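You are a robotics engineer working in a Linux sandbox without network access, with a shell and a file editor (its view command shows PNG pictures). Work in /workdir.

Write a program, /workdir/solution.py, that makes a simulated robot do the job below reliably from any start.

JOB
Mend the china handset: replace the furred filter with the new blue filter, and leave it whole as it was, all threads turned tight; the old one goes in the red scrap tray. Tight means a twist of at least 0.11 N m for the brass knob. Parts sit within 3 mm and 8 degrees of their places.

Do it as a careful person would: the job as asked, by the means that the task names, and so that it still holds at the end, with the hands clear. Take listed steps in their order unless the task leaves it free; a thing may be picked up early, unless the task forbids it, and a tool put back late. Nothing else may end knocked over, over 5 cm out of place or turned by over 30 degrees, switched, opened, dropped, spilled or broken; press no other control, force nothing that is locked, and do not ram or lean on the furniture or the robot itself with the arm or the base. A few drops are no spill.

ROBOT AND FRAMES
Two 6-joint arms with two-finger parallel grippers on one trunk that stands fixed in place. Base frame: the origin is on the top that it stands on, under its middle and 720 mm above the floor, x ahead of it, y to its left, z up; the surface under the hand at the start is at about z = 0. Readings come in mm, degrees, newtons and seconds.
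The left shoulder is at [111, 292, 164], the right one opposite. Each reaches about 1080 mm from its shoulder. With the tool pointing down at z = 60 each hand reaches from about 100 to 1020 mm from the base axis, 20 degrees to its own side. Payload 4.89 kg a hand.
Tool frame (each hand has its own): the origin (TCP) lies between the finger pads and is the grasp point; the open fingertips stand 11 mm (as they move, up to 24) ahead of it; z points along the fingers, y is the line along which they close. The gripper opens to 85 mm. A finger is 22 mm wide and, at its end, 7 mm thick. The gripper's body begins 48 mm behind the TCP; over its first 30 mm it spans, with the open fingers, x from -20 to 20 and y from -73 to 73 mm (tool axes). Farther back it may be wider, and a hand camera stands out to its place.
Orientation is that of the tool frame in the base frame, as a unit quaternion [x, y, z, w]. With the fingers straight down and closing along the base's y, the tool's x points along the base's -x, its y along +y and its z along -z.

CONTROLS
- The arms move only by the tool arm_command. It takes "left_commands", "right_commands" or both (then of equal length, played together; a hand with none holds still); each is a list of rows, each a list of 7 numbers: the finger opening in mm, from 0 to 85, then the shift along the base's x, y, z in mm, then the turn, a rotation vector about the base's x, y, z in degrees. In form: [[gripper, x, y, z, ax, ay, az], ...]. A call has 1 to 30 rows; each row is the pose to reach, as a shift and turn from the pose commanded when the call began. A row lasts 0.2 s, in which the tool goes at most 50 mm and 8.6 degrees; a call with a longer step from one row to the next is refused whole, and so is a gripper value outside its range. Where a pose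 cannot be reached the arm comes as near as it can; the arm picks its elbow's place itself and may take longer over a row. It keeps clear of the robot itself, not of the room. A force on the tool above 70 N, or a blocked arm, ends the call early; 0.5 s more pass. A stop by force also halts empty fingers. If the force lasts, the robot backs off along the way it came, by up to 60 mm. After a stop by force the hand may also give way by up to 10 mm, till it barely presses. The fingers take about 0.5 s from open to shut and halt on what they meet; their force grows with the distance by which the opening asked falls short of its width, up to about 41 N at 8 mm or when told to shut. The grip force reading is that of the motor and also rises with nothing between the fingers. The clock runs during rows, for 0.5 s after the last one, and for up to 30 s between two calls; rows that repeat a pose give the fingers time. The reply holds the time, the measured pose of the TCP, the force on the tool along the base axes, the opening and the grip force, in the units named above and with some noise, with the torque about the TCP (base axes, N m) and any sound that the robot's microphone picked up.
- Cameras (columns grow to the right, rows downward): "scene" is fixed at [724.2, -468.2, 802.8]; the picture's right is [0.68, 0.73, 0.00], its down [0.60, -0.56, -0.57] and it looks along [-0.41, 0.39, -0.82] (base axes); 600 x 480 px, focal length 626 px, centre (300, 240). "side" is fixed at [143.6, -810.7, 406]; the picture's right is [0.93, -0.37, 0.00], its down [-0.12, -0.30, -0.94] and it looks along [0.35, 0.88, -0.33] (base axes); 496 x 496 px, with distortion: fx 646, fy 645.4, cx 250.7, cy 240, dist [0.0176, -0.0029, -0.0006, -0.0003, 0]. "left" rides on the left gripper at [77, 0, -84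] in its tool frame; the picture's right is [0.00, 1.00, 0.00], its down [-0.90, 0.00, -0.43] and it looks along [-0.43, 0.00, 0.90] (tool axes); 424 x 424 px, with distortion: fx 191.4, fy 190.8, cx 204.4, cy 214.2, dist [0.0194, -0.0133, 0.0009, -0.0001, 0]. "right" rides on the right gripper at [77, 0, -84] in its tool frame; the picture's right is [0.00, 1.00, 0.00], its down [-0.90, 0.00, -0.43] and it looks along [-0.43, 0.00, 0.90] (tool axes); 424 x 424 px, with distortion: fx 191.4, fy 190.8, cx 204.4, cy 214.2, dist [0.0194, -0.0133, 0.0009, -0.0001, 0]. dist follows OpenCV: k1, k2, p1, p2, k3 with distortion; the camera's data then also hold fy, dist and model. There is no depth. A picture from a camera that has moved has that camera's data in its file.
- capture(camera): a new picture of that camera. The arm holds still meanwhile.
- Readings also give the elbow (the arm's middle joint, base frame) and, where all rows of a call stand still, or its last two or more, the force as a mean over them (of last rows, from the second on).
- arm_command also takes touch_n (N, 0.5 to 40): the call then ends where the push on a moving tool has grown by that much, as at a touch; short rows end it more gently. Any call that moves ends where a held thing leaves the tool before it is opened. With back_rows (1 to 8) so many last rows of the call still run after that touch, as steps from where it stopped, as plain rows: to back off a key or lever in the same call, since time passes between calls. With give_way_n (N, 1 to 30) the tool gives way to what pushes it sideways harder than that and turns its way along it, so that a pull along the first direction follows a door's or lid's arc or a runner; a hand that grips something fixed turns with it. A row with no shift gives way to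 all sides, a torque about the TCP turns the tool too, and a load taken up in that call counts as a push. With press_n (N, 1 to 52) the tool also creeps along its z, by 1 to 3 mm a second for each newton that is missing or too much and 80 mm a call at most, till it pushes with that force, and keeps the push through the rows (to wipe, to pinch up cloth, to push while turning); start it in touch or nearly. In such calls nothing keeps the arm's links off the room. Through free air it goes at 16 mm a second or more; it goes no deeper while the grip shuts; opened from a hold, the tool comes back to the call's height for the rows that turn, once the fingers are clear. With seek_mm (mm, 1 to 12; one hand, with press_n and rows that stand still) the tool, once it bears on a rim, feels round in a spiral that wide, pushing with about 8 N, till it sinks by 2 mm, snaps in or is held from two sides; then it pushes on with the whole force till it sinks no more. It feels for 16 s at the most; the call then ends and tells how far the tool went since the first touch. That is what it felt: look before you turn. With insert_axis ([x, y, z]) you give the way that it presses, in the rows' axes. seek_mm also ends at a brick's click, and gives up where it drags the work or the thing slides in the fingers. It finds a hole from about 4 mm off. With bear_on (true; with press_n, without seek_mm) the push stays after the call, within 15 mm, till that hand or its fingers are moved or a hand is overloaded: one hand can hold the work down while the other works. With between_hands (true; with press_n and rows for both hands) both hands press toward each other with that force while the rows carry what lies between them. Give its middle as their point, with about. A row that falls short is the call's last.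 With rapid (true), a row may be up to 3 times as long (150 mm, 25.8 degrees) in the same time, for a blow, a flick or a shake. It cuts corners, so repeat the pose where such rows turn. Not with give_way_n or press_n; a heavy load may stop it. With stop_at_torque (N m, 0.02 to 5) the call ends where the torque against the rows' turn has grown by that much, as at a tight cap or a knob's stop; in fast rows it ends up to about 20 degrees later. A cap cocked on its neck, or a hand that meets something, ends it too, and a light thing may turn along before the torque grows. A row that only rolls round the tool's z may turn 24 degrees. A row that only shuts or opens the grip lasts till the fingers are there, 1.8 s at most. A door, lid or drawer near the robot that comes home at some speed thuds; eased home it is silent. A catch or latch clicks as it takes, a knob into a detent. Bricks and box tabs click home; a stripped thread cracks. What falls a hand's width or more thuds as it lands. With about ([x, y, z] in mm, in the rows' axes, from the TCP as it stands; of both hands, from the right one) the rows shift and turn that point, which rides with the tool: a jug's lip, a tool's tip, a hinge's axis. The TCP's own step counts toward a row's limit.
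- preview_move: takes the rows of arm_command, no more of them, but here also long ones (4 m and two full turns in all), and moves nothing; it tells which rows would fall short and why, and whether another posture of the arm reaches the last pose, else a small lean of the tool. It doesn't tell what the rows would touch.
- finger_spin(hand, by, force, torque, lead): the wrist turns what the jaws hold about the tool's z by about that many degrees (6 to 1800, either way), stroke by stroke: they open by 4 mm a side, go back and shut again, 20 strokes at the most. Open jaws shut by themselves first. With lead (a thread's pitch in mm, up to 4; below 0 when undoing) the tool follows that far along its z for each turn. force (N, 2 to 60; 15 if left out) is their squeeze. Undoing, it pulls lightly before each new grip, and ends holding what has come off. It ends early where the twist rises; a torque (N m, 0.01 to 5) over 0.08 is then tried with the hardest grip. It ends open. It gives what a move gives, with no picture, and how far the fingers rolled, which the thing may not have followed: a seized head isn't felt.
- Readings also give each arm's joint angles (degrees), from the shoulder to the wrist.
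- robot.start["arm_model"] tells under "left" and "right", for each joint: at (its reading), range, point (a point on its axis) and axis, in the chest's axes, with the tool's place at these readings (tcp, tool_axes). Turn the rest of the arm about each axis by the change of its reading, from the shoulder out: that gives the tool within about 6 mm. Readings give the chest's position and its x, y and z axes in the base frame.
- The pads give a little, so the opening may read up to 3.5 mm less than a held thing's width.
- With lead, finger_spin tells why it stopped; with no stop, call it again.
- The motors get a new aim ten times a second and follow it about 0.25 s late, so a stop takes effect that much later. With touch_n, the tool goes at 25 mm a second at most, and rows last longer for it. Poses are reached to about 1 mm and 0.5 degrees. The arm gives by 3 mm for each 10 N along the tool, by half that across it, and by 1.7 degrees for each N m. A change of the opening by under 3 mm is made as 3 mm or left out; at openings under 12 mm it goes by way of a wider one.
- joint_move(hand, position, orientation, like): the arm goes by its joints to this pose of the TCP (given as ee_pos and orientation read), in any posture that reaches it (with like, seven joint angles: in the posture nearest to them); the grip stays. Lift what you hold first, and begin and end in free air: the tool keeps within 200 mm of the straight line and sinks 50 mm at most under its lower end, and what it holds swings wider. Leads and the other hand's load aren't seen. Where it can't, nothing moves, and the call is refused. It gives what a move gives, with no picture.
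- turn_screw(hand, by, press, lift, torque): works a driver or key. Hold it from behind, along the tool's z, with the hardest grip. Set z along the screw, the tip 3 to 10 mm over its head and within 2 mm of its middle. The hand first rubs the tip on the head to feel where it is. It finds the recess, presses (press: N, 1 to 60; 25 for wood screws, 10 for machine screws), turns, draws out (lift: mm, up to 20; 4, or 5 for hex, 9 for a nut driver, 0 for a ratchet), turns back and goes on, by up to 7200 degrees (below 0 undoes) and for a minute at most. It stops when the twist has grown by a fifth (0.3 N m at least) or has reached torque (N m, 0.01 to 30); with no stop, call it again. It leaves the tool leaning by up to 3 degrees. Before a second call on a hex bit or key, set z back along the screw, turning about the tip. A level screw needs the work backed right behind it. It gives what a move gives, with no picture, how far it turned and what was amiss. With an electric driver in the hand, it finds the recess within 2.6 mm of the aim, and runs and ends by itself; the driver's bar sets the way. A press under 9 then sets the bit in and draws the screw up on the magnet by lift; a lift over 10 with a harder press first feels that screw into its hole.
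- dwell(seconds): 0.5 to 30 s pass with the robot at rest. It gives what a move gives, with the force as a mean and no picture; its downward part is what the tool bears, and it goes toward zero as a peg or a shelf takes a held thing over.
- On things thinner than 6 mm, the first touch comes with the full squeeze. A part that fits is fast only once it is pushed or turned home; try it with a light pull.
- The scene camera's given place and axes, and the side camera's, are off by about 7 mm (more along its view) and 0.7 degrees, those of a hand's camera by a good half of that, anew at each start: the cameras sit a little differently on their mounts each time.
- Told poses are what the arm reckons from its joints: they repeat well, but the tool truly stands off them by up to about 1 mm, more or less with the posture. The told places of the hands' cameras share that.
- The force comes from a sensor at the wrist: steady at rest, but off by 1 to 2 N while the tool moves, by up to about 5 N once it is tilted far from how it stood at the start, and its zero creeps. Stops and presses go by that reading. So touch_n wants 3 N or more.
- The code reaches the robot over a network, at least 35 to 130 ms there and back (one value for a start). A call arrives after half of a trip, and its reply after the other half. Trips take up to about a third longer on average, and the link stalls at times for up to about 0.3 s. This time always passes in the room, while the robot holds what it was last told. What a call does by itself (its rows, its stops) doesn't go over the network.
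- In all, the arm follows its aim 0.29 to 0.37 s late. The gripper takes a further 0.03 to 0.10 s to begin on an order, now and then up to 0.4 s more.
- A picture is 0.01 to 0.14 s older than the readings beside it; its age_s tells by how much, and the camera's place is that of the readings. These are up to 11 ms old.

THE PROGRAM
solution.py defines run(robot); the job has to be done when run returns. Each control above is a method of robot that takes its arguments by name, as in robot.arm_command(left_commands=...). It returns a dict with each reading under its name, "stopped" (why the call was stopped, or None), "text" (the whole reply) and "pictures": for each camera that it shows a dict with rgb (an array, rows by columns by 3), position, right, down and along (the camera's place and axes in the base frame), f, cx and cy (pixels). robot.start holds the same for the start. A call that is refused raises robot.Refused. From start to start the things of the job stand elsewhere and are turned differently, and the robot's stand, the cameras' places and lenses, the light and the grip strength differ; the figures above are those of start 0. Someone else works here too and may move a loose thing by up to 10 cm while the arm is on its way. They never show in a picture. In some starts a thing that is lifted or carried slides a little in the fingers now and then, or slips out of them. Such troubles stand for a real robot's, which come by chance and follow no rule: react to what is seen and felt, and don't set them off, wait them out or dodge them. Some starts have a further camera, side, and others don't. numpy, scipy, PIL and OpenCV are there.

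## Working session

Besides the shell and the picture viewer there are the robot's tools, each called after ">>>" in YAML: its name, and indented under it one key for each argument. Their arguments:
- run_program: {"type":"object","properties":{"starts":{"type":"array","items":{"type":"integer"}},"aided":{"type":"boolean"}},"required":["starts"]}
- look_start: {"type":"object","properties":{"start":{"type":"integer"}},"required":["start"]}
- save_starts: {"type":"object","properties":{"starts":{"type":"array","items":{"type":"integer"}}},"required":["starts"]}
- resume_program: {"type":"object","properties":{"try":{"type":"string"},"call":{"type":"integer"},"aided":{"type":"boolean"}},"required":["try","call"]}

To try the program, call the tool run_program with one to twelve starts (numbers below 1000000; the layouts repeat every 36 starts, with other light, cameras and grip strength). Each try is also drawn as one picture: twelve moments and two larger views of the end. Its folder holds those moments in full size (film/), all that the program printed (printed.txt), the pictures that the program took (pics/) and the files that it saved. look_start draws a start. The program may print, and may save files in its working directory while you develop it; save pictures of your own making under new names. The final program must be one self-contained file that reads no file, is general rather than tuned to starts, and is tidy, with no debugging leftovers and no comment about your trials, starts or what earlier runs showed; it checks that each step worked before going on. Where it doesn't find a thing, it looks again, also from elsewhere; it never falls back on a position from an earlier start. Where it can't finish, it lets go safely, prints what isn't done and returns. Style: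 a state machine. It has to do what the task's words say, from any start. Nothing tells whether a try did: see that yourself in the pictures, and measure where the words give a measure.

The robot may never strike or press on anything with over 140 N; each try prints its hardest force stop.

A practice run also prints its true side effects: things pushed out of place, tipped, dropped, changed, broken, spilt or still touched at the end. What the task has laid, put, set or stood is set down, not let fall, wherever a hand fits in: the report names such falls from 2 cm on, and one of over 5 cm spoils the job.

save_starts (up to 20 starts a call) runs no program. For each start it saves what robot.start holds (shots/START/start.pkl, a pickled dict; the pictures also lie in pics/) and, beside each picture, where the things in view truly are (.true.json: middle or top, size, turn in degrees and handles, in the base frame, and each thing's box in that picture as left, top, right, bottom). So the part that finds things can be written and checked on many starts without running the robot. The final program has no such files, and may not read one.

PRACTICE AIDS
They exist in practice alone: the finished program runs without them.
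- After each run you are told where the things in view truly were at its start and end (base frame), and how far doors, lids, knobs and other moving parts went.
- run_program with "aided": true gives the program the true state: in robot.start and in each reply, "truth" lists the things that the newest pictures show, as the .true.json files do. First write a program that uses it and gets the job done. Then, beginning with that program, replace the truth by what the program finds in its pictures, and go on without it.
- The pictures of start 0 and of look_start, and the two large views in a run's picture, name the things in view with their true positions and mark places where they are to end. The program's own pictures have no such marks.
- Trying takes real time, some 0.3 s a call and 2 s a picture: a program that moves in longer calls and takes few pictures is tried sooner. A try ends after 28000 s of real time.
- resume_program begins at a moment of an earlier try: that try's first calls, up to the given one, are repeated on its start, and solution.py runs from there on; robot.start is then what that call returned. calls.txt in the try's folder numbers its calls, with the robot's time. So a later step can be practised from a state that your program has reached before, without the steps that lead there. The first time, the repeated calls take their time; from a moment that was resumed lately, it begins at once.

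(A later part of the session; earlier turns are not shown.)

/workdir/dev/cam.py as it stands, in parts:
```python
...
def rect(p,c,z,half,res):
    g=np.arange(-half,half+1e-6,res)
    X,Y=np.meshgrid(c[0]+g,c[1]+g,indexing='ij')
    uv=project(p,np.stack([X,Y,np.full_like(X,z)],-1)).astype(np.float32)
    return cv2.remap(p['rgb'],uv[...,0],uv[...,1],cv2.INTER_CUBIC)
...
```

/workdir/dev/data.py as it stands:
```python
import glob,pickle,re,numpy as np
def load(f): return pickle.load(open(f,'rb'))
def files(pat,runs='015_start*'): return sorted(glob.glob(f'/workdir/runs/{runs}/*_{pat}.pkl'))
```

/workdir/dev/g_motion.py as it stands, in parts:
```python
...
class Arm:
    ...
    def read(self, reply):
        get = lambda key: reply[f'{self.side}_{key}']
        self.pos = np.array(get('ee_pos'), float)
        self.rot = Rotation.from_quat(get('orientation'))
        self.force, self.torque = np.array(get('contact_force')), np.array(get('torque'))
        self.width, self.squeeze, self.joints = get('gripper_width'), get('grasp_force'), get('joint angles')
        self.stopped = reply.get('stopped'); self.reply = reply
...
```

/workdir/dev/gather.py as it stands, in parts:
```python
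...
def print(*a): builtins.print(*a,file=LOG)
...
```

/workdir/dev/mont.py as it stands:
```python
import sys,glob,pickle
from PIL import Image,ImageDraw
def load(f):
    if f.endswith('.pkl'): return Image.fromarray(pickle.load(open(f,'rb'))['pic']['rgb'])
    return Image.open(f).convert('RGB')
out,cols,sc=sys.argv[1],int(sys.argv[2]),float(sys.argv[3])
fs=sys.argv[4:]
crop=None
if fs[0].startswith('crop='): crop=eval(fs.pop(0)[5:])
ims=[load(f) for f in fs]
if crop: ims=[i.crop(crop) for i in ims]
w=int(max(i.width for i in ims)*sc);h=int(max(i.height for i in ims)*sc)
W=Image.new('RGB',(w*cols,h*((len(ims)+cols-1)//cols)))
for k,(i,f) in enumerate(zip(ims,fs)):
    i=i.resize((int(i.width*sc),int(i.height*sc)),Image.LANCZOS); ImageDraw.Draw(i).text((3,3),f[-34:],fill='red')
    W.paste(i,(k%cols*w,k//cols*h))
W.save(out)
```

View /tmp/m.png

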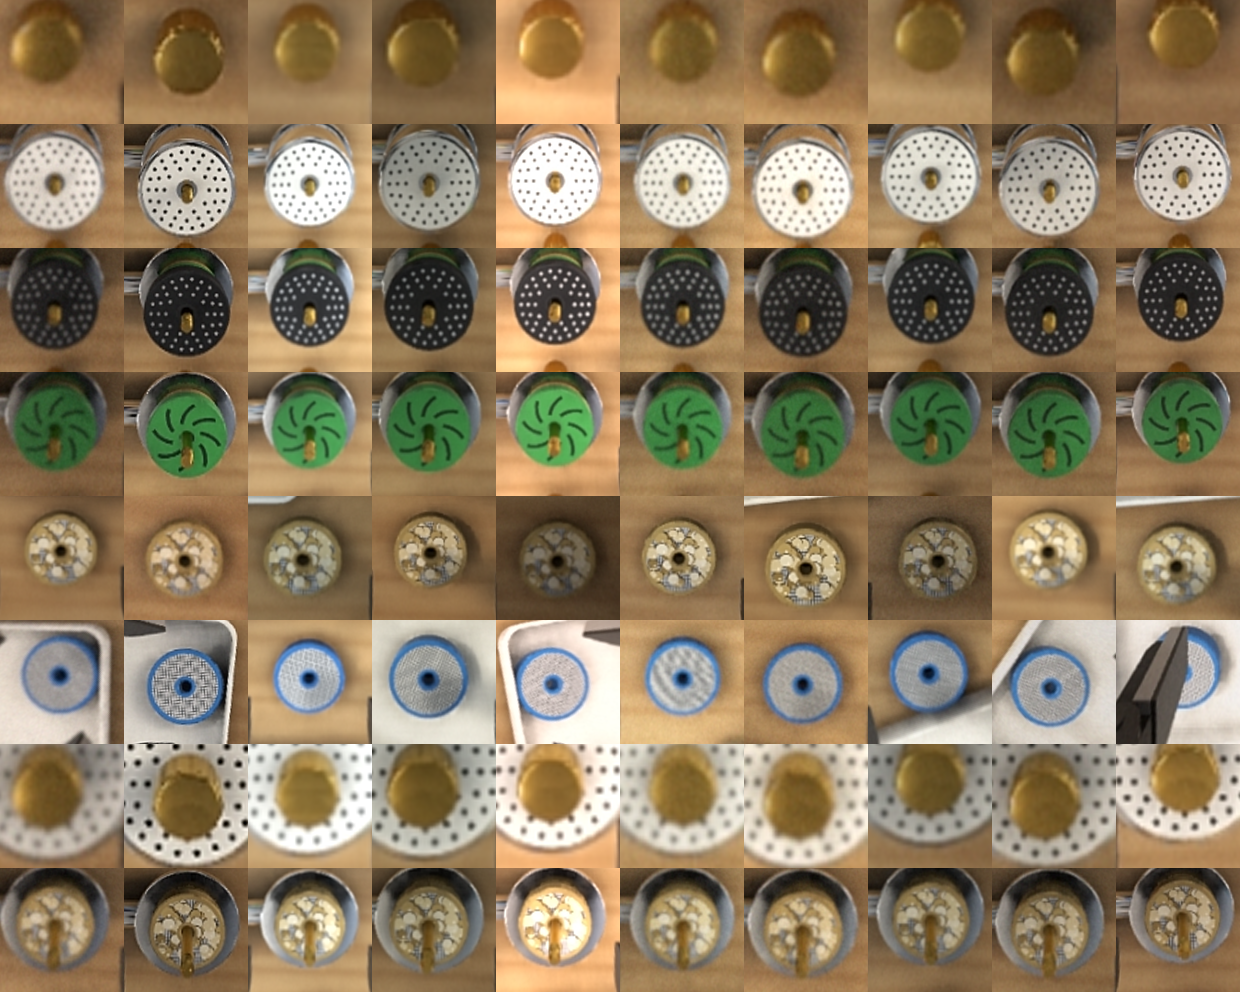

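View /tmp/m2.png

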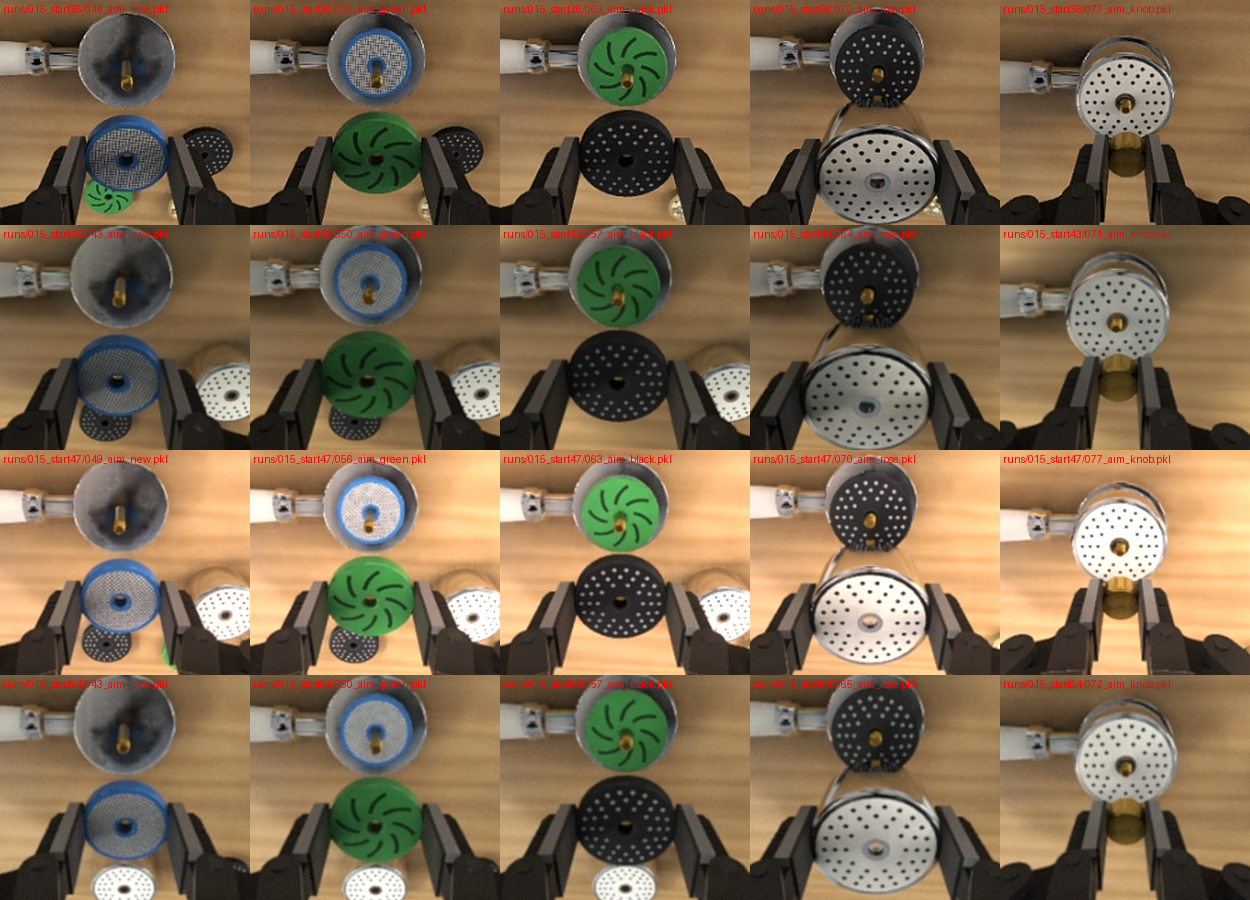

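```bash
cd /workdir; python3 - <<'E'
import sys; sys.path.insert(0,'dev')
from data import *; from cam import *
from PIL import Image
ims=[]
for k,tag in(('rose','low'),('black','low'),('green','low'),('new','low'),('old','grip'),('knob','low')):
    o=load(files(f'{tag}_{k}','015_start36')[0]); t=o['T'][k]
    im=rect(o['pic'],t['centre'],t['foot_top_z'][1],32,.155)[:410,:410].copy()
    ims.append(im)
Image.fromarray(np.vstack([np.hstack(ims[:3]),np.hstack(ims[3:])])).save('/tmp/m.png')
# when were things moved
for s,k in((58,'green'),(64,'rose'),(101,'new')):
    last=None
    for f in sorted(glob.glob(f'runs/015_start{s}/*.pkl')):
        o=load(f); seen=[t for t in o['cap']['truth'] if k in o['T'] and t['name']==o['T'][k]['name']]
        if seen:
            c=seen[0]['centre']
            if last and last[1][2]<20 and c[2]<20 and np.hypot(c[0]-last[1][0],c[1]-last[1][1])>20: print(s,k,last,f[-22:],c,seen[0]['yaw'],o['read']['left_ee_pos'])
            last=(f[-22:],c,seen[0]['yaw'],o['read']['left_ee_pos'])
P=[]
for s in range(36):
    o=load(f'shots/{s}/start.pkl'); P.append(o['left_ee_pos']+o['right_ee_pos']+list(o['left_orientation'])+list(o['right_orientation']))
P=np.array(P); np.set_printoptions(suppress=True,precision=2,linewidth=150); print(P.min(0),P.max(0)); print(np.unique(np.round(P[:,:6],-1),axis=0))
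E
```

```text
58 green ('start58/052_on_new.pkl', [461.0, 128.0, 5.0], -90.0, [301.7, 42.0, 103.1]) t58/053_look_green.pkl [542.0, 147.0, 5.0] -88.0 [461.4, 128.3, 58.4]
64 rose ('art64/060_on_black.pkl', [388.0, -7.0, 16.0], -90.0, [248.4, -8.1, 105.2]) rt64/061_look_rose.pkl [388.0, -67.0, 16.0] -90.0 [387.9, -7.2, 81.3]
101 new ('_start101/039_tray.pkl', [187.0, 144.0, 9.0], 61.0, [283.0, 124.6, 149.9]) rt101/040_look_new.pkl [224.0, 105.0, 9.0] 68.0 [187.3, 144.8, 63.0]
[ 381.2  -73.2  292.4  380.8 -627.2  292.1   -0.     1.    -0.    -0.    -0.     1.    -0.    -0. ] [561.  451.7 397.7 612.3 -72.4 398.4   0.    1.    0.    0.    0.    1.    0.    0. ]
[[ 380.  -70.  400.  420. -550.  400.]
 [ 380.  -60.  350.  520. -560.  370.]
 [ 380.  -50.  320.  420. -460.  390.]
 [ 380.  -50.  370.  410. -480.  370.]
 [ 390.  -50.  310.  440. -510.  380.]
 [ 390.  -30.  310.  400. -500.  320.]
 [ 390.  -30.  340.  390. -560.  370.]
 [ 390.  -20.  350.  380. -470.  350.]
 [ 450.  140.  390.  510. -230.  380.]
 [ 460.  100.  390.  480. -290.  390.]
 [ 460.  120.  380.  500. -250.  370.]
 [ 460.  120.  380.  540. -260.  290.]
 [ 470.  -30.  300.  490. -630.  350.]
 [ 470.   20.  400.  560. -570.  340.]
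 [ 470.   30.  380.  520. -460.  370.]
 [ 510.  450.  320.  560.  -70.  380.]
 [ 520.  200.  370.  510. -230.  390.]
 [ 520.  210.  290.  510. -230.  360.]
 [ 530.  180.  360.  480. -290.  340.]
 [ 530.  190.  340.  570. -290.  320.]
 [ 540.  140.  320.  510. -230.  360.]
 [ 540.  160.  340.  470. -300.  340.]
 [ 540.  160.  370.  480. -290.  370.]
 [ 550.   90.  380.  590. -460.  390.]
 [ 550.  100.  340.  580. -520.  290.]
 [ 550.  110.  310.  540. -380.  330.]
 [ 550.  110.  310.  560. -270.  360.]
 [ 550.  120.  310.  570. -330.  400.]
 [ 550.  130.  330.  500. -260.  340.]
 [ 560.  -60.  320.  500. -630.  290.]
 [ 560.  -20.  340.  450. -490.  350.]
 [ 560.  -10.  320.  440. -460.  340.]
 [ 560.   -0.  320.  540. -560.  350.]
 [ 560.   10.  340.  490. -410.  310.]
 [ 560.   60.  360.  480. -380.  300.]
 [ 560.   80.  340.  610. -470.  370.]]
```

View /tmp/m.png

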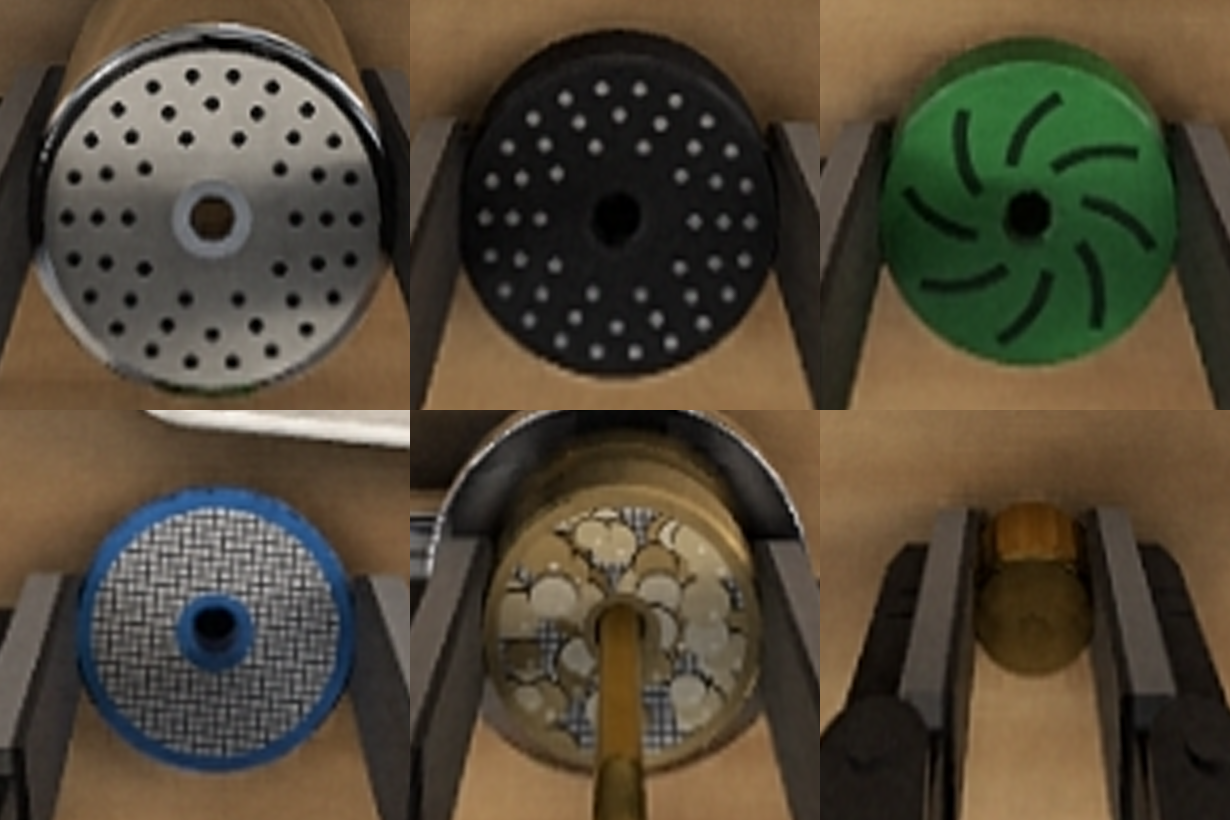

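```bash
cd /workdir; cat > dev/stats.py <<'E'
import sys; sys.path.insert(0,'dev')
from data import *; from cam import *
np.set_printoptions(suppress=True,precision=2,linewidth=170)
def feat(c): c=np.log(c+6.); return np.stack([c[...,0]-c[...,2], c[...,1]-(c[...,0]+c[...,2])/2, c.mean(-1)],-1)
from collections import defaultdict
S=defaultdict(list)
for d in sorted(glob.glob('runs/015_start*')):
    W={}
    for side,t in(('left','surveyL'),('right','surveyR')):
        p=load(glob.glob(f'{d}/*{t}.pkl')[0])['pic']; W[side]=np.median(feat(p['rgb'][40:220].reshape(-1,3).astype(float)),0)
    print(d,W['left'],W['right'],p['f'],p['cx'],p['dist'])
    for f in sorted(glob.glob(d+'/*.pkl')):
        o=load(f); p=o['pic']
        side='left' if np.linalg.norm(p['position']-np.array(o['read']['left_ee_pos']))<125 else 'right'
        F=feat(p['rgb'].astype(float))-W[side]
        S['wood'].append(np.median(F[40:200].reshape(-1,3),0))
        if not any(t in f for t in('look','put','grip','lift','over','low','tray','survey')): continue
        for k in('knob','rose','black','green','old','new'):
            if not f.endswith('_'+k+'.pkl'): continue
            t=o['T'][k]; R=t['size'][0]/2
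            im=feat(rect(p,t['centre'],t['foot_top_z'][1],R*.7,.5).astype(float))-W[side]
            im=im.reshape(-1,3)
            if k=='knob': im=im[np.argsort(-im[:,1])[:len(im)//2]]
            S[k+('_hand' if any(x in f for x in('grip','lift','over','low')) else '')].append(np.median(im,0))
            if k=='new':
                im=(feat(rect(p,t['centre'],t['foot_top_z'][1],24,.5).astype(float))-W[side]).reshape(-1,3); S['blue'].append(np.median(im[np.argsort(im[:,0])[:600]],0))
        for k,tag in(('white','surveyL'),('white','tray'),('red','surveyR')):
            if tag in f:
                t=o['T'][k]; S[k].append(np.median(feat(rect(p,t.get('centre',t.get('top')),4,45,2).astype(float)).reshape(-1,3)-W[side],0))
for k,v in S.items(): v=np.array(v); print(f'{k:11s}',len(v),'min',v.min(0),'med',np.median(v,0),'max',v.max(0))
E
python3 dev/stats.py; python3 dev/mont.py /tmp/m.png 5 .6 runs/015_start*/001*.pkl runs/015_start*/002*.pkl
```

```text
runs/015_start101 [0.54 0.05 5.17] [0.53 0.06 4.92] 191.4 204.4 [ 0.02 -0.01  0.   -0.    0.  ]
runs/015_start14 [0.57 0.05 5.04] [0.59 0.05 4.94] 191.4 204.4 [ 0.02 -0.01  0.   -0.    0.  ]
runs/015_start36 [0.57 0.06 4.97] [0.62 0.03 4.91] 191.4 204.4 [ 0.02 -0.01  0.   -0.    0.  ]
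runs/015_start40 [0.42 0.06 5.35] [0.47 0.06 5.08] 191.4 204.4 [ 0.02 -0.01  0.   -0.    0.  ]
runs/015_start43 [0.53 0.08 5.08] [0.63 0.06 4.95] 191.4 204.4 [ 0.02 -0.01  0.   -0.    0.  ]
runs/015_start47 [0.42 0.09 5.38] [0.56 0.04 4.36] 191.4 204.4 [ 0.02 -0.01  0.   -0.    0.  ]
runs/015_start55 [0.53 0.07 5.17] [0.52 0.05 5.11] 191.4 204.4 [ 0.02 -0.01  0.   -0.    0.  ]
runs/015_start58 [0.58 0.07 5.25] [0.58 0.07 5.09] 191.4 204.4 [ 0.02 -0.01  0.   -0.    0.  ]
runs/015_start64 [0.52 0.06 5.06] [0.51 0.04 4.95] 191.4 204.4 [ 0.02 -0.01  0.   -0.    0.  ]
runs/015_start69 [0.55 0.06 5.12] [0.58 0.05 4.95] 191.4 204.4 [ 0.02 -0.01  0.   -0.    0.  ]
wood        838 min [-0.49 -0.09 -0.63] med [ 0.04 -0.01 -0.26] max [0.23 0.02 0.38]
white       21 min [-0.58 -0.09  0.18] med [-0.5  -0.06  0.33] max [-0.42 -0.04  0.54]
red         10 min [ 0.3  -0.71 -0.51] med [ 0.5  -0.61 -0.32] max [ 0.65 -0.48 -0.16]
knob        30 min [ 0.43  0.13 -1.01] med [ 0.52  0.2  -0.81] max [ 0.7   0.22 -0.59]
knob_hand   50 min [ 0.4   0.12 -1.68] med [ 0.6   0.21 -1.27] max [ 0.78  0.25 -0.4 ]
rose        31 min [-0.51 -0.09 -0.09] med [-0.46 -0.05  0.22] max [-0.36 -0.04  0.49]
rose_hand   60 min [-0.5  -0.09 -0.57] med [-0.44 -0.05 -0.06] max [-0.28 -0.04  0.26]
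black       30 min [-0.54 -0.11 -1.69] med [-0.49 -0.06 -1.28] max [-0.33 -0.05 -1.09]
black_hand  60 min [-0.57 -0.11 -1.94] med [-0.49 -0.06 -1.57] max [-0.33 -0.05 -1.35]
green       31 min [-0.64  0.52 -0.96] med [-0.55  0.58 -0.74] max [-0.42  0.62 -0.53]
green_hand  60 min [-0.64  0.48 -1.44] med [-0.55  0.56 -1.09] max [-0.41  0.61 -0.75]
old         40 min [-0.28 -0.03 -0.41] med [-0.2   0.01 -0.12] max [-0.06  0.03  0.31]
old_hand    80 min [-0.24 -0.04 -0.99] med [-0.18  0.01 -0.43] max [ 0.01  0.04 -0.  ]
new         19 min [-0.56 -0.11 -0.48] med [-0.51 -0.06 -0.06] max [-0.34 -0.06  0.06]
blue        55 min [-1.6  -0.06 -1.1 ] med [-1.42 -0.01 -0.6 ] max [-1.2   0.03 -0.28]
new_hand    36 min [-0.58 -0.11 -0.98] med [-0.51 -0.06 -0.39] max [-0.34 -0.05 -0.04]
```

View /tmp/m.png

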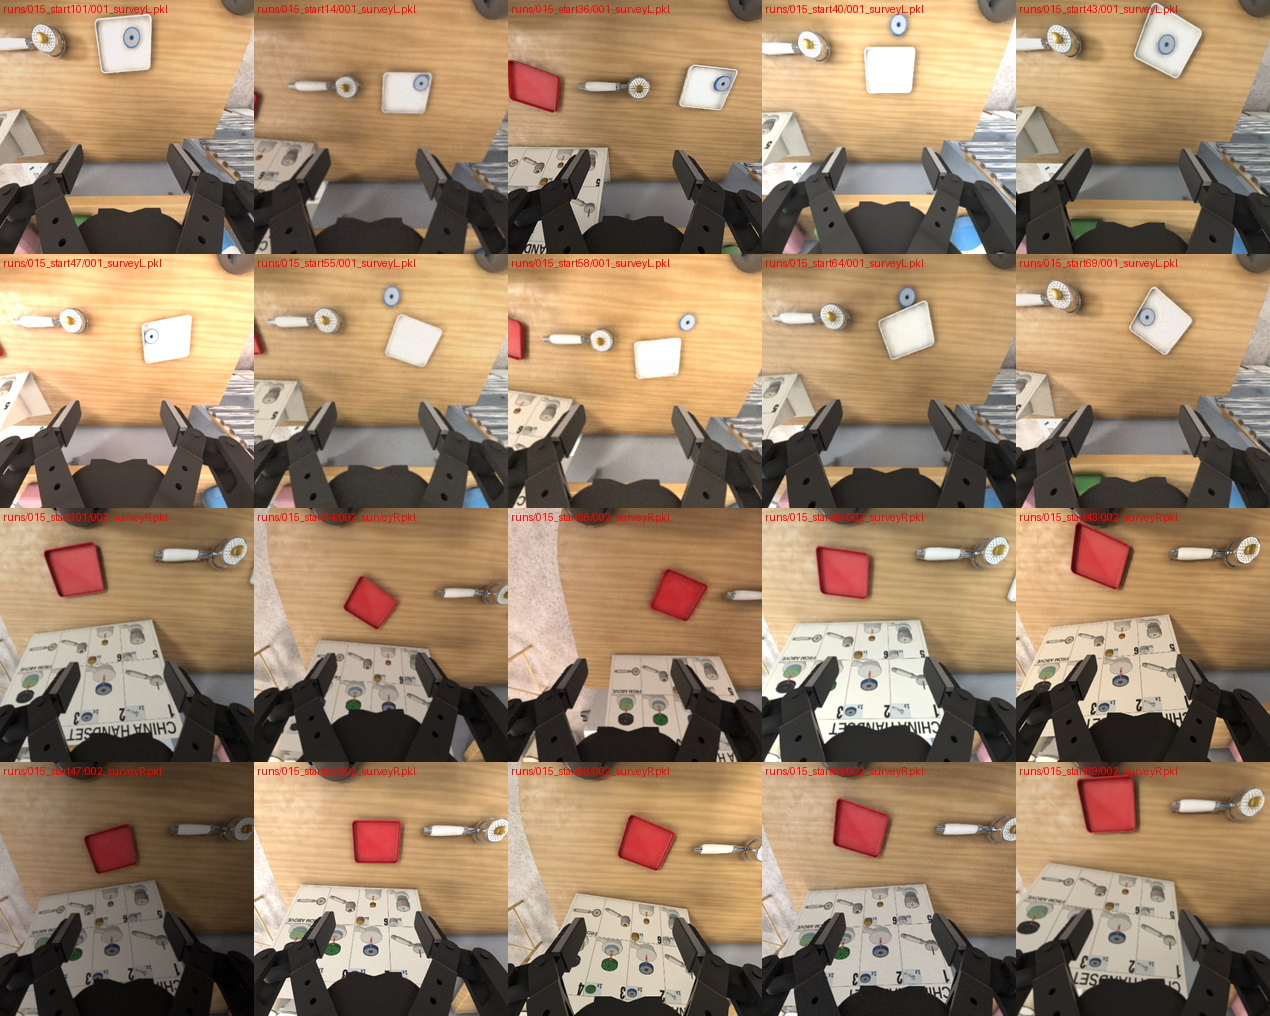

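```bash
cd /workdir; mkdir -p src; cat > src/a_head.py <<'E'
"""Replaces the furred filter of the china handset.

The right hand steadies the handle while the left one turns the knob. The left
hand strips and rebuilds the stack, and the right one scraps the old filter.
Lengths are in mm and angles in degrees, in the base frame.
"""
import math
from dataclasses import dataclass

import cv2
import numpy as np
from scipy import ndimage
from scipy.optimize import least_squares
from scipy.spatial.transform import Rotation

UP = np.array([0., 0., 1.])


@dataclass(frozen=True)
class Part:
    """A round part of the stack on the handset's stud."""
    name: str
    colour: str
    radius: float
    height: float
    seat: float           # height of its underside in the whole handset
    grip: float = 1.2     # how far above its underside the fingertips hold it
    dots: tuple = ()      # radii of the rings of jets on its face


KNOB = Part('brass knob', 'brass', 10, 14.5, 57, grip=3.2)
ROSE = Part('spray rose', 'white', 29, 31, 26, grip=10, dots=(13.1, 17.9, 22.7))
NOZZLE = Part('black nozzle disc', 'black', 25, 9, 44, dots=(12.3, 16.9, 21.3))
SWIRL = Part('green swirl disc', 'green', 23.5, 9, 35)
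OLD = Part('furred filter', 'pale', 22, 9, 26)
NEW = Part('blue filter', 'blue', 22, 9, 26)

STUD_TOP, STUD_RADIUS = 66, 3
TRAY_HALF, TRAY_RIM, TRAY_WALL, TRAY_FLOOR = np.array([70., 60.]), 16, 3, 4
HANDLE_SPAN, HANDLE_RADIUS = (70, 150), 13.5


def heading(angle):
    return np.array([math.cos(math.radians(angle)), math.sin(math.radians(angle)), 0.])


def bearing(vector):
    return math.degrees(math.atan2(vector[1], vector[0]))


def at(point, z):
    return np.array([point[0], point[1], z], float)


def apart(a, b):
    """Distance across the table; either side may hold many points."""
    return np.linalg.norm(np.asarray(a)[..., :2] - np.asarray(b)[..., :2], axis=-1)


def ramp(value, zero, one):
    return np.clip((value - zero) / (one - zero), 0, 1)


def grid(half, step):
    """Level offsets [row, column] = (x, y, 0) that fill a square."""
    line = np.arange(-round(half / step), round(half / step) + 1) * step
    return np.stack(np.meshgrid(line, line, [0.], indexing='ij'), -1)[:, :, 0]


def beyond_segment(points, a, b):
    """Distance across the table from the line between a and b."""
    line = (b - a)[:2]
    share = np.clip((points[..., :2] - a[:2]) @ line / max(line @ line, 1e-9), 0, 1)
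    return apart(points, a[:2] + share[..., None] * line)


@dataclass
class Tray:
    centre: np.ndarray
    yaw: float

    def outside(self, points):
        """Signed distance from the outer face of the wall, below 0 inside."""
        corner = 8
        axes = np.array([heading(self.yaw), heading(self.yaw + 90)])[:, :2]
        over = np.abs((points[..., :2] - self.centre[:2]) @ axes.T) - TRAY_HALF + corner
        return np.linalg.norm(np.maximum(over, 0), axis=-1) + np.minimum(over.max(-1), 0) - corner


@dataclass
class Sighting:
    top: np.ndarray       # middle of the upper face
    score: float
    tilt: float = 0.

E
cat > src/b_vision.py <<'E'

# ---------------------------------------------------------------- seeing

def face_pattern(part, points, spin):
    """The markings of a part's face at points around its middle, from 0 to 1."""
    r = apart(points, [0, 0])
    angle = np.arctan2(points[..., 1], points[..., 0]) - math.radians(spin)

    def from_spoke(turned, count):
        return r * np.abs((turned * count + np.pi) % (2 * np.pi) - np.pi) / count

    if part is NEW:
        return ramp(r, 6.35, 5.65) + ramp(r, 19.15, 19.85)
    if part is SWIRL:
        across = from_spoke(angle + 0.052 * r, 8) / np.hypot(1, 0.052 * r)
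        return 1 - ramp(across, 1.3, 0.6) * ramp(np.abs(r - 14), 6, 5.3)
    jets = sum(ramp(np.hypot(r - ring, from_spoke(angle, count)), 1.5, 0.8)
               for ring, count in zip(part.dots, (10, 16, 22)))
    return jets if part is NOZZLE else 1 - jets


class View:
    """A hand camera's picture; mount is the camera's offset and turn from its told place."""

    def __init__(self, picture, mount):
        self.picture = picture
        self.remount(mount)
        self.rgb = picture['rgb'].astype(np.float32)
        red, green, blue = np.moveaxis(np.log(cv2.GaussianBlur(self.rgb, (0, 0), 0.6) + 6), -1, 0)
        warmth, greenness = red - blue, green - (red + blue) / 2
        light = (red + green + blue) / 3
        light -= np.percentile(light[:len(light) // 2], 60)
        grey = ramp(warmth, 0.4, 0.15) * ramp(greenness, 0.4, 0.2) * ramp(warmth, -0.5, -0.2)
        self.colours = {
            'white': grey * ramp(light, -0.9, -0.5),
            'black': grey * ramp(light, -0.5, -0.9),
            'pale': ramp(warmth, 0.7, 0.3) * ramp(light, -0.8, -0.4),
            'blue': ramp(warmth, -0.05, -0.5),
            'green': ramp(greenness, 0.2, 0.45) * ramp(warmth, 0.7, 0.4),
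            'red': ramp(greenness, -0.1, -0.35),
            'brass': ramp(greenness, 0.07, 0.2) * ramp(warmth, 0.45, 0.8),
        }

    def remount(self, mount):
        told = np.array([self.picture[axis] for axis in ('right', 'down', 'along')])
        self.position = np.array(self.picture['position']) + mount[:3] @ told
        self.axes = Rotation.from_rotvec(mount[3:], degrees=True).as_matrix() @ told

    def pixels(self, points):
        x, y, depth = np.moveaxis((points - self.position) @ self.axes.T, -1, 0)
        x, y = x / np.maximum(depth, 1), y / np.maximum(depth, 1)
        k1, k2, p1, p2, k3 = self.picture.get('dist', (0,) * 5)
        r2 = np.minimum(x * x + y * y, 3)
        gain = 1 + r2 * (k1 + r2 * (k2 + r2 * k3))
        u = x * gain + 2 * p1 * x * y + p2 * (r2 + 2 * x * x)
        v = y * gain + 2 * p2 * x * y + p1 * (r2 + 2 * y * y)
        return np.array([self.picture['cy'] + v * self.picture.get('fy', self.picture['f']),
                         self.picture['cx'] + u * self.picture['f']])

    def sample(self, image, points):
        return ndimage.map_coordinates(image, self.pixels(points), order=1)

    def blur(self, point):
        """How far the picture smears an edge at this point."""
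        return 0.9 * np.linalg.norm(point - self.position) / self.picture['f']

    def peaks(self, colour, near, reach, shape, least, step):
        """Places, best first, where a colour fills a shape and not its surround."""
        points = near + grid(reach + len(shape) * step / 2, step)
        surround = ndimage.binary_dilation(shape, iterations=round(7 / step)) & ~shape
        kernel = shape / shape.sum() - surround / surround.sum()
        score = cv2.filter2D(self.sample(self.colours[colour], points), -1, kernel)
        found = (score > least) & (score == ndimage.maximum_filter(score, round(24 / step)))
        found &= apart(points, near) <= reach
        return sorted(map(Sighting, points[found], score[found]), key=lambda s: -s.score)[:4]

    def blobs(self, part, near, reach):
        """Rough places of what has the part's colour and size, with its top as high as near."""
        r = apart(grid(part.radius + 9, 1.5), [0, 0])
        shape = {NEW: (r < 6) | (np.abs(r - 21) < 2), OLD: np.abs(r - 13) < 7}.get(part, r < part.radius)
        return self.peaks(part.colour, near, reach, shape, 0.2, 1.5)

    def face(self, part, guess, free=False):
        """Fits the face's markings near a guess; if free, also their height and tilt."""
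        step = 0.7
        flat = grid(part.radius, step)
        r = apart(flat, [0, 0])
        inside = (r < part.radius - {NEW: 1, ROSE: 4}.get(part, 2)) & (r > (4.5 if part is NEW else 7))
        smooth = ndimage.gaussian_filter
        image = np.log(self.rgb.mean(-1) + 20)
        if part is NEW:
            image = (self.rgb[..., 2] - self.rgb[..., 0]) / (smooth(self.rgb[..., 2], 5) + 10)
        weight = smooth(inside * 1., 3 / step)[inside]

        def detail(patch):
            values = patch[inside] - smooth(patch * inside, 3 / step)[inside] / weight
            return values / (np.linalg.norm(values) + 1e-9)

        def pattern(spin):
            return smooth(face_pattern(part, flat, spin), self.blur(guess) / step)

        def misfit(pose):
            x, y, spin, z, pitch, roll = [*pose, 0, 0, 0][:6]
            lean = Rotation.from_rotvec([roll, pitch, 0], degrees=True).as_matrix()
            seen = self.sample(image, guess + [x, y, z] + flat @ lean.T)
            return detail(seen) - detail(pattern(spin))

        window = self.sample(image, guess + grid(part.radius + 7, step))
        window = window - smooth(window, 3 / step)
        trials = []
        for spin in range(0, {NEW: 1, SWIRL: 45}.get(part, 180), 4):
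            template = np.zeros(inside.shape, np.float32)
            template[inside] = detail(pattern(spin))
            _, score, _, (column, row) = cv2.minMaxLoc(cv2.matchTemplate(window, template, cv2.TM_CCORR))
            trials.append((score, [row * step - 7, column * step - 7, spin]))
        pose = least_squares(misfit, max(trials)[1] + [0, 0, 0] * free, x_scale=[1, 1, 3] + [1, 3, 3] * free,
                             max_nfev=20, ftol=1e-4)
        x, y, _, z, pitch, roll = [*pose.x, 0, 0, 0][:6]
        return Sighting(guess + [x, y, z], 1 - pose.cost, math.hypot(pitch, roll))

    def outline(self, colour, points, outside, start):
        """Moves a shape, given by its signed distance, onto a patch of colour."""
        seen = self.sample(self.colours[colour], points)
        blur = self.blur(points.reshape(-1, 3).mean(0))

        def misfit(pose):
            return (seen - 0.5 + 0.5 * np.tanh(outside(pose) / blur)).ravel()

        pose = least_squares(misfit, start, max_nfev=20, ftol=1e-4).x
        filled = outside(pose) < 0
        return pose, seen[filled].mean() - seen[~filled].mean() if filled.any() else 0.

    def post(self, guess, radius, length):
        """Fits an upright brass cylinder near a guess of its top."""
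        foot = (self.position - guess) * length / (self.position[2] - guess[2] + length)
        points = guess + grid(radius + length + 5, 0.5)
        points = points[beyond_segment(points, guess, guess + foot) < radius + 5]

        def outside(shift):
            top = guess + at(shift, 0)
            return beyond_segment(points, top, top + foot) - radius

        shift, score = self.outline('brass', points, outside, [0., 0.])
        return Sighting(guess + at(shift, 0), score)

    def tray(self, colour, near, reach):
        near, flat = at(near, TRAY_RIM), grid(102, 3)
        found = [(peak.score, [*peak.top[:2], yaw]) for yaw in range(0, 180, 6) for peak in
                 self.peaks(colour, near, reach, Tray(np.zeros(2), yaw).outside(flat) < 0, 0.4, 3)]
        if not found:
            return None
        start = max(found)[1]
        points = at(start, TRAY_RIM) + grid(102, 1)
        points = points[np.abs(Tray(np.array(start), start[2]).outside(points)) < 8]
        pose, score = self.outline(colour, points, lambda p: Tray(p, p[2]).outside(points), start)
        return Tray(at(pose, TRAY_FLOOR), pose[2]) if score > 0.4 else None

    def handle(self, head):
        """Bearing of the china handle from the head, or None."""
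        angles = np.arange(-180, 180, 0.25)
        along = np.array([heading(angle) for angle in angles])
        across = np.cross(UP, along)
        lines = at(head, HANDLE_RADIUS) + np.linspace(85, 145, 13)[:, None, None] * along

        def white(*offsets):
            return np.mean([self.sample(self.colours['white'], lines + offset * across)
                            for offset in offsets], (0, 1))

        score = white(*range(-12, 13, 3)) - np.maximum(white(16, 19, 22), white(-16, -19, -22))
        score = ndimage.gaussian_filter1d(score, 4, mode='wrap')
        return angles[score.argmax()] if score.max() > 0.3 else None


def fit_mount(views, tops):
    """The camera's offset and turn that bring its views of one point together."""
    seen = []
    for view, top in zip(views, tops):
        seen.append(view.pixels(top))

    def misfit(guess):
        for view in views:
            view.remount(guess[:6])
        point = at(guess[6:], tops[0][2])
        errors = [(view.pixels(point) - pixel) / 0.3 for view, pixel in zip(views, seen)]
        return np.concatenate([*errors, guess[:3] / 4, guess[3:6] / 0.4])

    fit = least_squares(misfit, [0.] * 6 + list(tops[0][:2]))
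    return fit.x[:6], at(fit.x[6:], tops[0][2]), np.abs(fit.fun[:-6]).max() * 0.3

E
cat > dev/vt.py <<'E'
import sys,time; sys.path.insert(0,'/workdir/dev')
from data import *
exec(open('/workdir/src/a_head.py').read()+open('/workdir/src/b_vision.py').read())
np.set_printoptions(suppress=True,precision=2,linewidth=170)
PARTS={'knob':KNOB,'rose':ROSE,'black':NOZZLE,'green':SWIRL,'old':OLD,'new':NEW}
def top(t): return np.array([*t['centre'][:2],t['foot_top_z'][1]],float)
RUNS=sorted(glob.glob('/workdir/runs/015_start*'))
E
cat > dev/t1.py <<'E'
from vt import *
M={}
for d in RUNS:
    views,tops=[],[]
    for f in sorted(glob.glob(d+'/*_cal?.pkl')):
        o=load(f); v=View(o['pic'],np.zeros(6)); T=top(o['T']['rose'])
        t0=time.time(); b=v.blobs(ROSE,T,100); s=v.face(ROSE,b[0].top)
        print('   ',[(round(float(x.score),2),(x.top-T)[:2]) for x in b[:2]],s.top-T,round(s.score,2),round(time.time()-t0,2),v.handle(s.top))
        views.append(v); tops.append(s.top)
    m,p,e=fit_mount(views,tops); print(d[-8:],m,p-T,round(e,2)); M[d]=m
pickle.dump(M,open('/tmp/mounts.pkl','wb'))
E
cd dev; python3 t1.py
```

```text
    [(0.75, array([-7.5,  0. ])), (0.25, array([-10.5, -79.5]))] [-7.5  0.   0. ] 0.61 0.17 -89.75
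    [(0.63, array([3. , 7.5])), (0.29, array([ -1.5, -79.5]))] [2.3  6.09 0.  ] 0.68 0.15 -90.25
    [(0.59, array([-6.,  3.])), (0.25, array([-22.5, -75. ]))] [-6.69  1.6   0.  ] 0.62 0.14 -89.0
    [(0.63, array([-1.5, -7.5])), (0.48, array([-12. ,  79.5]))] [-2.19 -7.49  0.  ] 0.64 0.16 -89.25
start101 [-3.16  5.39  3.49  0.27 -0.35 -0.47] [ 0.06 -0.73  0.  ] 0.2
    [(0.73, array([-3. , -4.5])), (0.26, array([ -6. , -82.5]))] [-3.  -4.5  0. ] 0.43 0.15 -90.0
    [(0.6, array([-4.5,  1.5])), (0.3, array([ -7.5, -87. ]))] [-3.8  1.5  0. ] 0.6 0.13 -91.0
    [(0.63, array([-3. , -4.5])), (0.39, array([-25.5,  94.5]))] [-1.6 -4.5  0. ] 0.57 0.12 -89.75
    [(0.62, array([ 3., -3.])), (0.39, array([42. , 82.5]))] [ 3.7 -2.3  0. ] 0.62 0.13 -90.5
_start14 [ 3.25  1.29  3.07  0.13 -0.21  0.08] [-0.05 -0.49  0.  ] 0.19
    [(0.74, array([0., 0.])), (0.25, array([ -3., -78.]))] [1.4 0.7 0. ] 0.7 0.13 -90.25
    [(0.59, array([3., 0.])), (0.25, array([ -1.5, -85.5]))] [ 2.3  -0.71  0.  ] 0.74 0.15 -90.5
    [(0.6, array([1.5, 0. ])), (0.25, array([-18., -72.]))] [1.49 0.01 0.  ] 0.72 0.15 -90.0
    [(0.61, array([0., 0.])), (0.31, array([ -1.5, -85.5]))] [-0.   -0.01  0.  ] 0.77 0.17 -90.5
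_start36 [-1.27 -0.35  0.01  0.02 -0.12  0.29] [ 1.14 -0.54  0.  ] 0.42
    [(0.75, array([ 1.5, -1.5])), (0.26, array([ -3., -78.]))] [ 2.2 -8.5  0. ] 0.1 0.12 -90.25
    [(0.62, array([0., 3.])), (0.32, array([ -1.5, -79.5]))] [-6.29 -3.31  0.  ] 0.16 0.12 -88.0
    [(0.53, array([-7.5, -1.5])), (0.25, array([-21., -72.]))] [-4.7 -1.5  0. ] 0.15 0.12 -87.5
    [(0.61, array([ 0. , -4.5])), (0.39, array([22.5, 91.5]))] [ 6.99 -3.8   0.  ] 0.17 0.15 -93.5
_start40 [  9.32  -1.03 -16.71   1.07   1.47  -2.82] [-0.13 -1.6   0.  ] 4.89
    [(0.73, array([-6. , -1.5])), (0.26, array([ -9., -81.]))] [-5.3 -2.2  0. ] 0.64 0.13 -90.25
    [(0.61, array([-3.,  3.])), (0.3, array([ -6. , -85.5]))] [-3.7  2.3  0. ] 0.6 0.1 -90.5
    [(0.63, array([-3., -3.])), (0.28, array([-19.5,  -4.5]))] [-1.6 -3.7  0. ] 0.63 0.1 -90.25
    [(0.61, array([ 3., -3.])), (0.3, array([  1.5, -84. ]))] [ 3. -3.  0.] 0.62 0.1 -90.5
_start43 [3.97 1.86 8.28 0.02 0.33 0.4 ] [-0.27 -0.31  0.  ] 0.22
    [(0.72, array([-1.5, -3. ])), (0.26, array([ -3. , -82.5]))] [-0.81 -2.3   0.  ] 0.3 0.14 -90.0
    [(0.6, array([-1.5,  4.5])), (0.31, array([-18. , -94.5]))] [-2.2   2.39  0.  ] 0.35 0.13 -90.5
    [(0.58, array([-1.5, -1.5])), (0.25, array([-19.5, -76.5]))] [-2.9  -2.21  0.  ] 0.23 0.15 -89.25
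    [(0.59, array([ 3. , -4.5])), (0.31, array([  1.5, -84. ]))] [ 2.29 -1.73  0.  ] 0.31 0.17 -90.25
_start47 [ 1.96  1.87 -3.76  0.11 -0.17  0.05] [0.01 0.26 0.  ] 0.16
    [(0.75, array([-3.,  0.])), (0.26, array([ -3., -81.]))] [-1.6 -0.   0. ] 0.43 0.13 -89.75
    [(0.6, array([0. , 1.5])), (0.3, array([ -4.5, -84. ]))] [0.  0.8 0. ] 0.46 0.12 -90.0
    [(0.61, array([-1.5,  0. ])), (0.26, array([-21. , -94.5]))] [-2.2  0.7  0. ] 0.44 0.11 -89.25
    [(0.61, array([-1.5, -3. ])), (0.31, array([ -1.5, -85.5]))] [-0.8 -2.3  0. ] 0.58 0.14 -90.0
_start55 [-0.06  1.38 -0.7   0.04  0.24 -0.34] [-0.41 -0.5   0.  ] 0.58
    [(0.71, array([-1.5, -1.5])), (0.26, array([ -4.5, -79.5]))] [-1.5 -0.8  0. ] 0.49 0.12 -90.25
    [(0.6, array([-1.5,  0. ])), (0.28, array([ -6. , -88.5]))] [-1.5 -0.7  0. ] 0.72 0.14 -90.75
    [(0.63, array([ 0. , -1.5])), (0.46, array([ 9. , 91.5]))] [ 1.4 -2.2  0. ] 0.64 0.13 -90.0
    [(0.64, array([1.5, 0. ])), (0.39, array([28.5, 76.5]))] [1.5 0.  0. ] 0.59 0.13 -90.5
_start58 [ 1.95 -0.55  5.49 -0.01  0.18  0.43] [ 0.04 -0.38  0.  ] 0.19
    [(0.72, array([-9.,  0.])), (0.26, array([-10.5, -81. ]))] [-8.3 -0.   0. ] 0.63 0.14 -90.0
    [(0.54, array([0. , 4.5])), (0.31, array([ -6. , -82.5]))] [0.7 5.2 0. ] 0.63 0.12 -91.0
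    [(0.61, array([-6.,  0.])), (0.25, array([-24. , -76.5]))] [-5.3 -0.   0. ] 0.66 0.12 -90.0
    [(0.59, array([-1.5, -6. ])), (0.39, array([19.5, 85.5]))] [-0.8  -6.69  0.  ] 0.66 0.18 -90.25
_start64 [-0.73  4.18  7.15  0.34  0.01 -0.01] [-0.08 -0.74  0.  ] 0.08
    [(0.72, array([-1.5, -3. ])), (0.25, array([ -6. , -82.5]))] [-0.8 -3.7  0. ] 0.62 0.14 -90.25
    [(0.62, array([-3.,  0.])), (0.28, array([ -6., -87.]))] [-3.  -0.7  0. ] 0.65 0.13 -90.75
    [(0.63, array([ 0., -3.])), (0.3, array([-16.5,  -3. ]))] [ 1.4 -3.   0. ] 0.67 0.12 -90.0
    [(0.62, array([3., 0.])), (0.31, array([  3., -84.]))] [3. 0. 0.] 0.67 0.13 -90.25
_start69 [ 2.62 -0.22  4.55 -0.14 -0.08 -0.24] [ 0.08 -0.28  0.  ] 0.2
```

```bash
cd /workdir; python3 dev/mont.py /tmp/m.png 4 2 'crop=(130,100,290,260)' runs/015_start{40,47,55}/*_cal?.pkl
```

```text
(no output)
```

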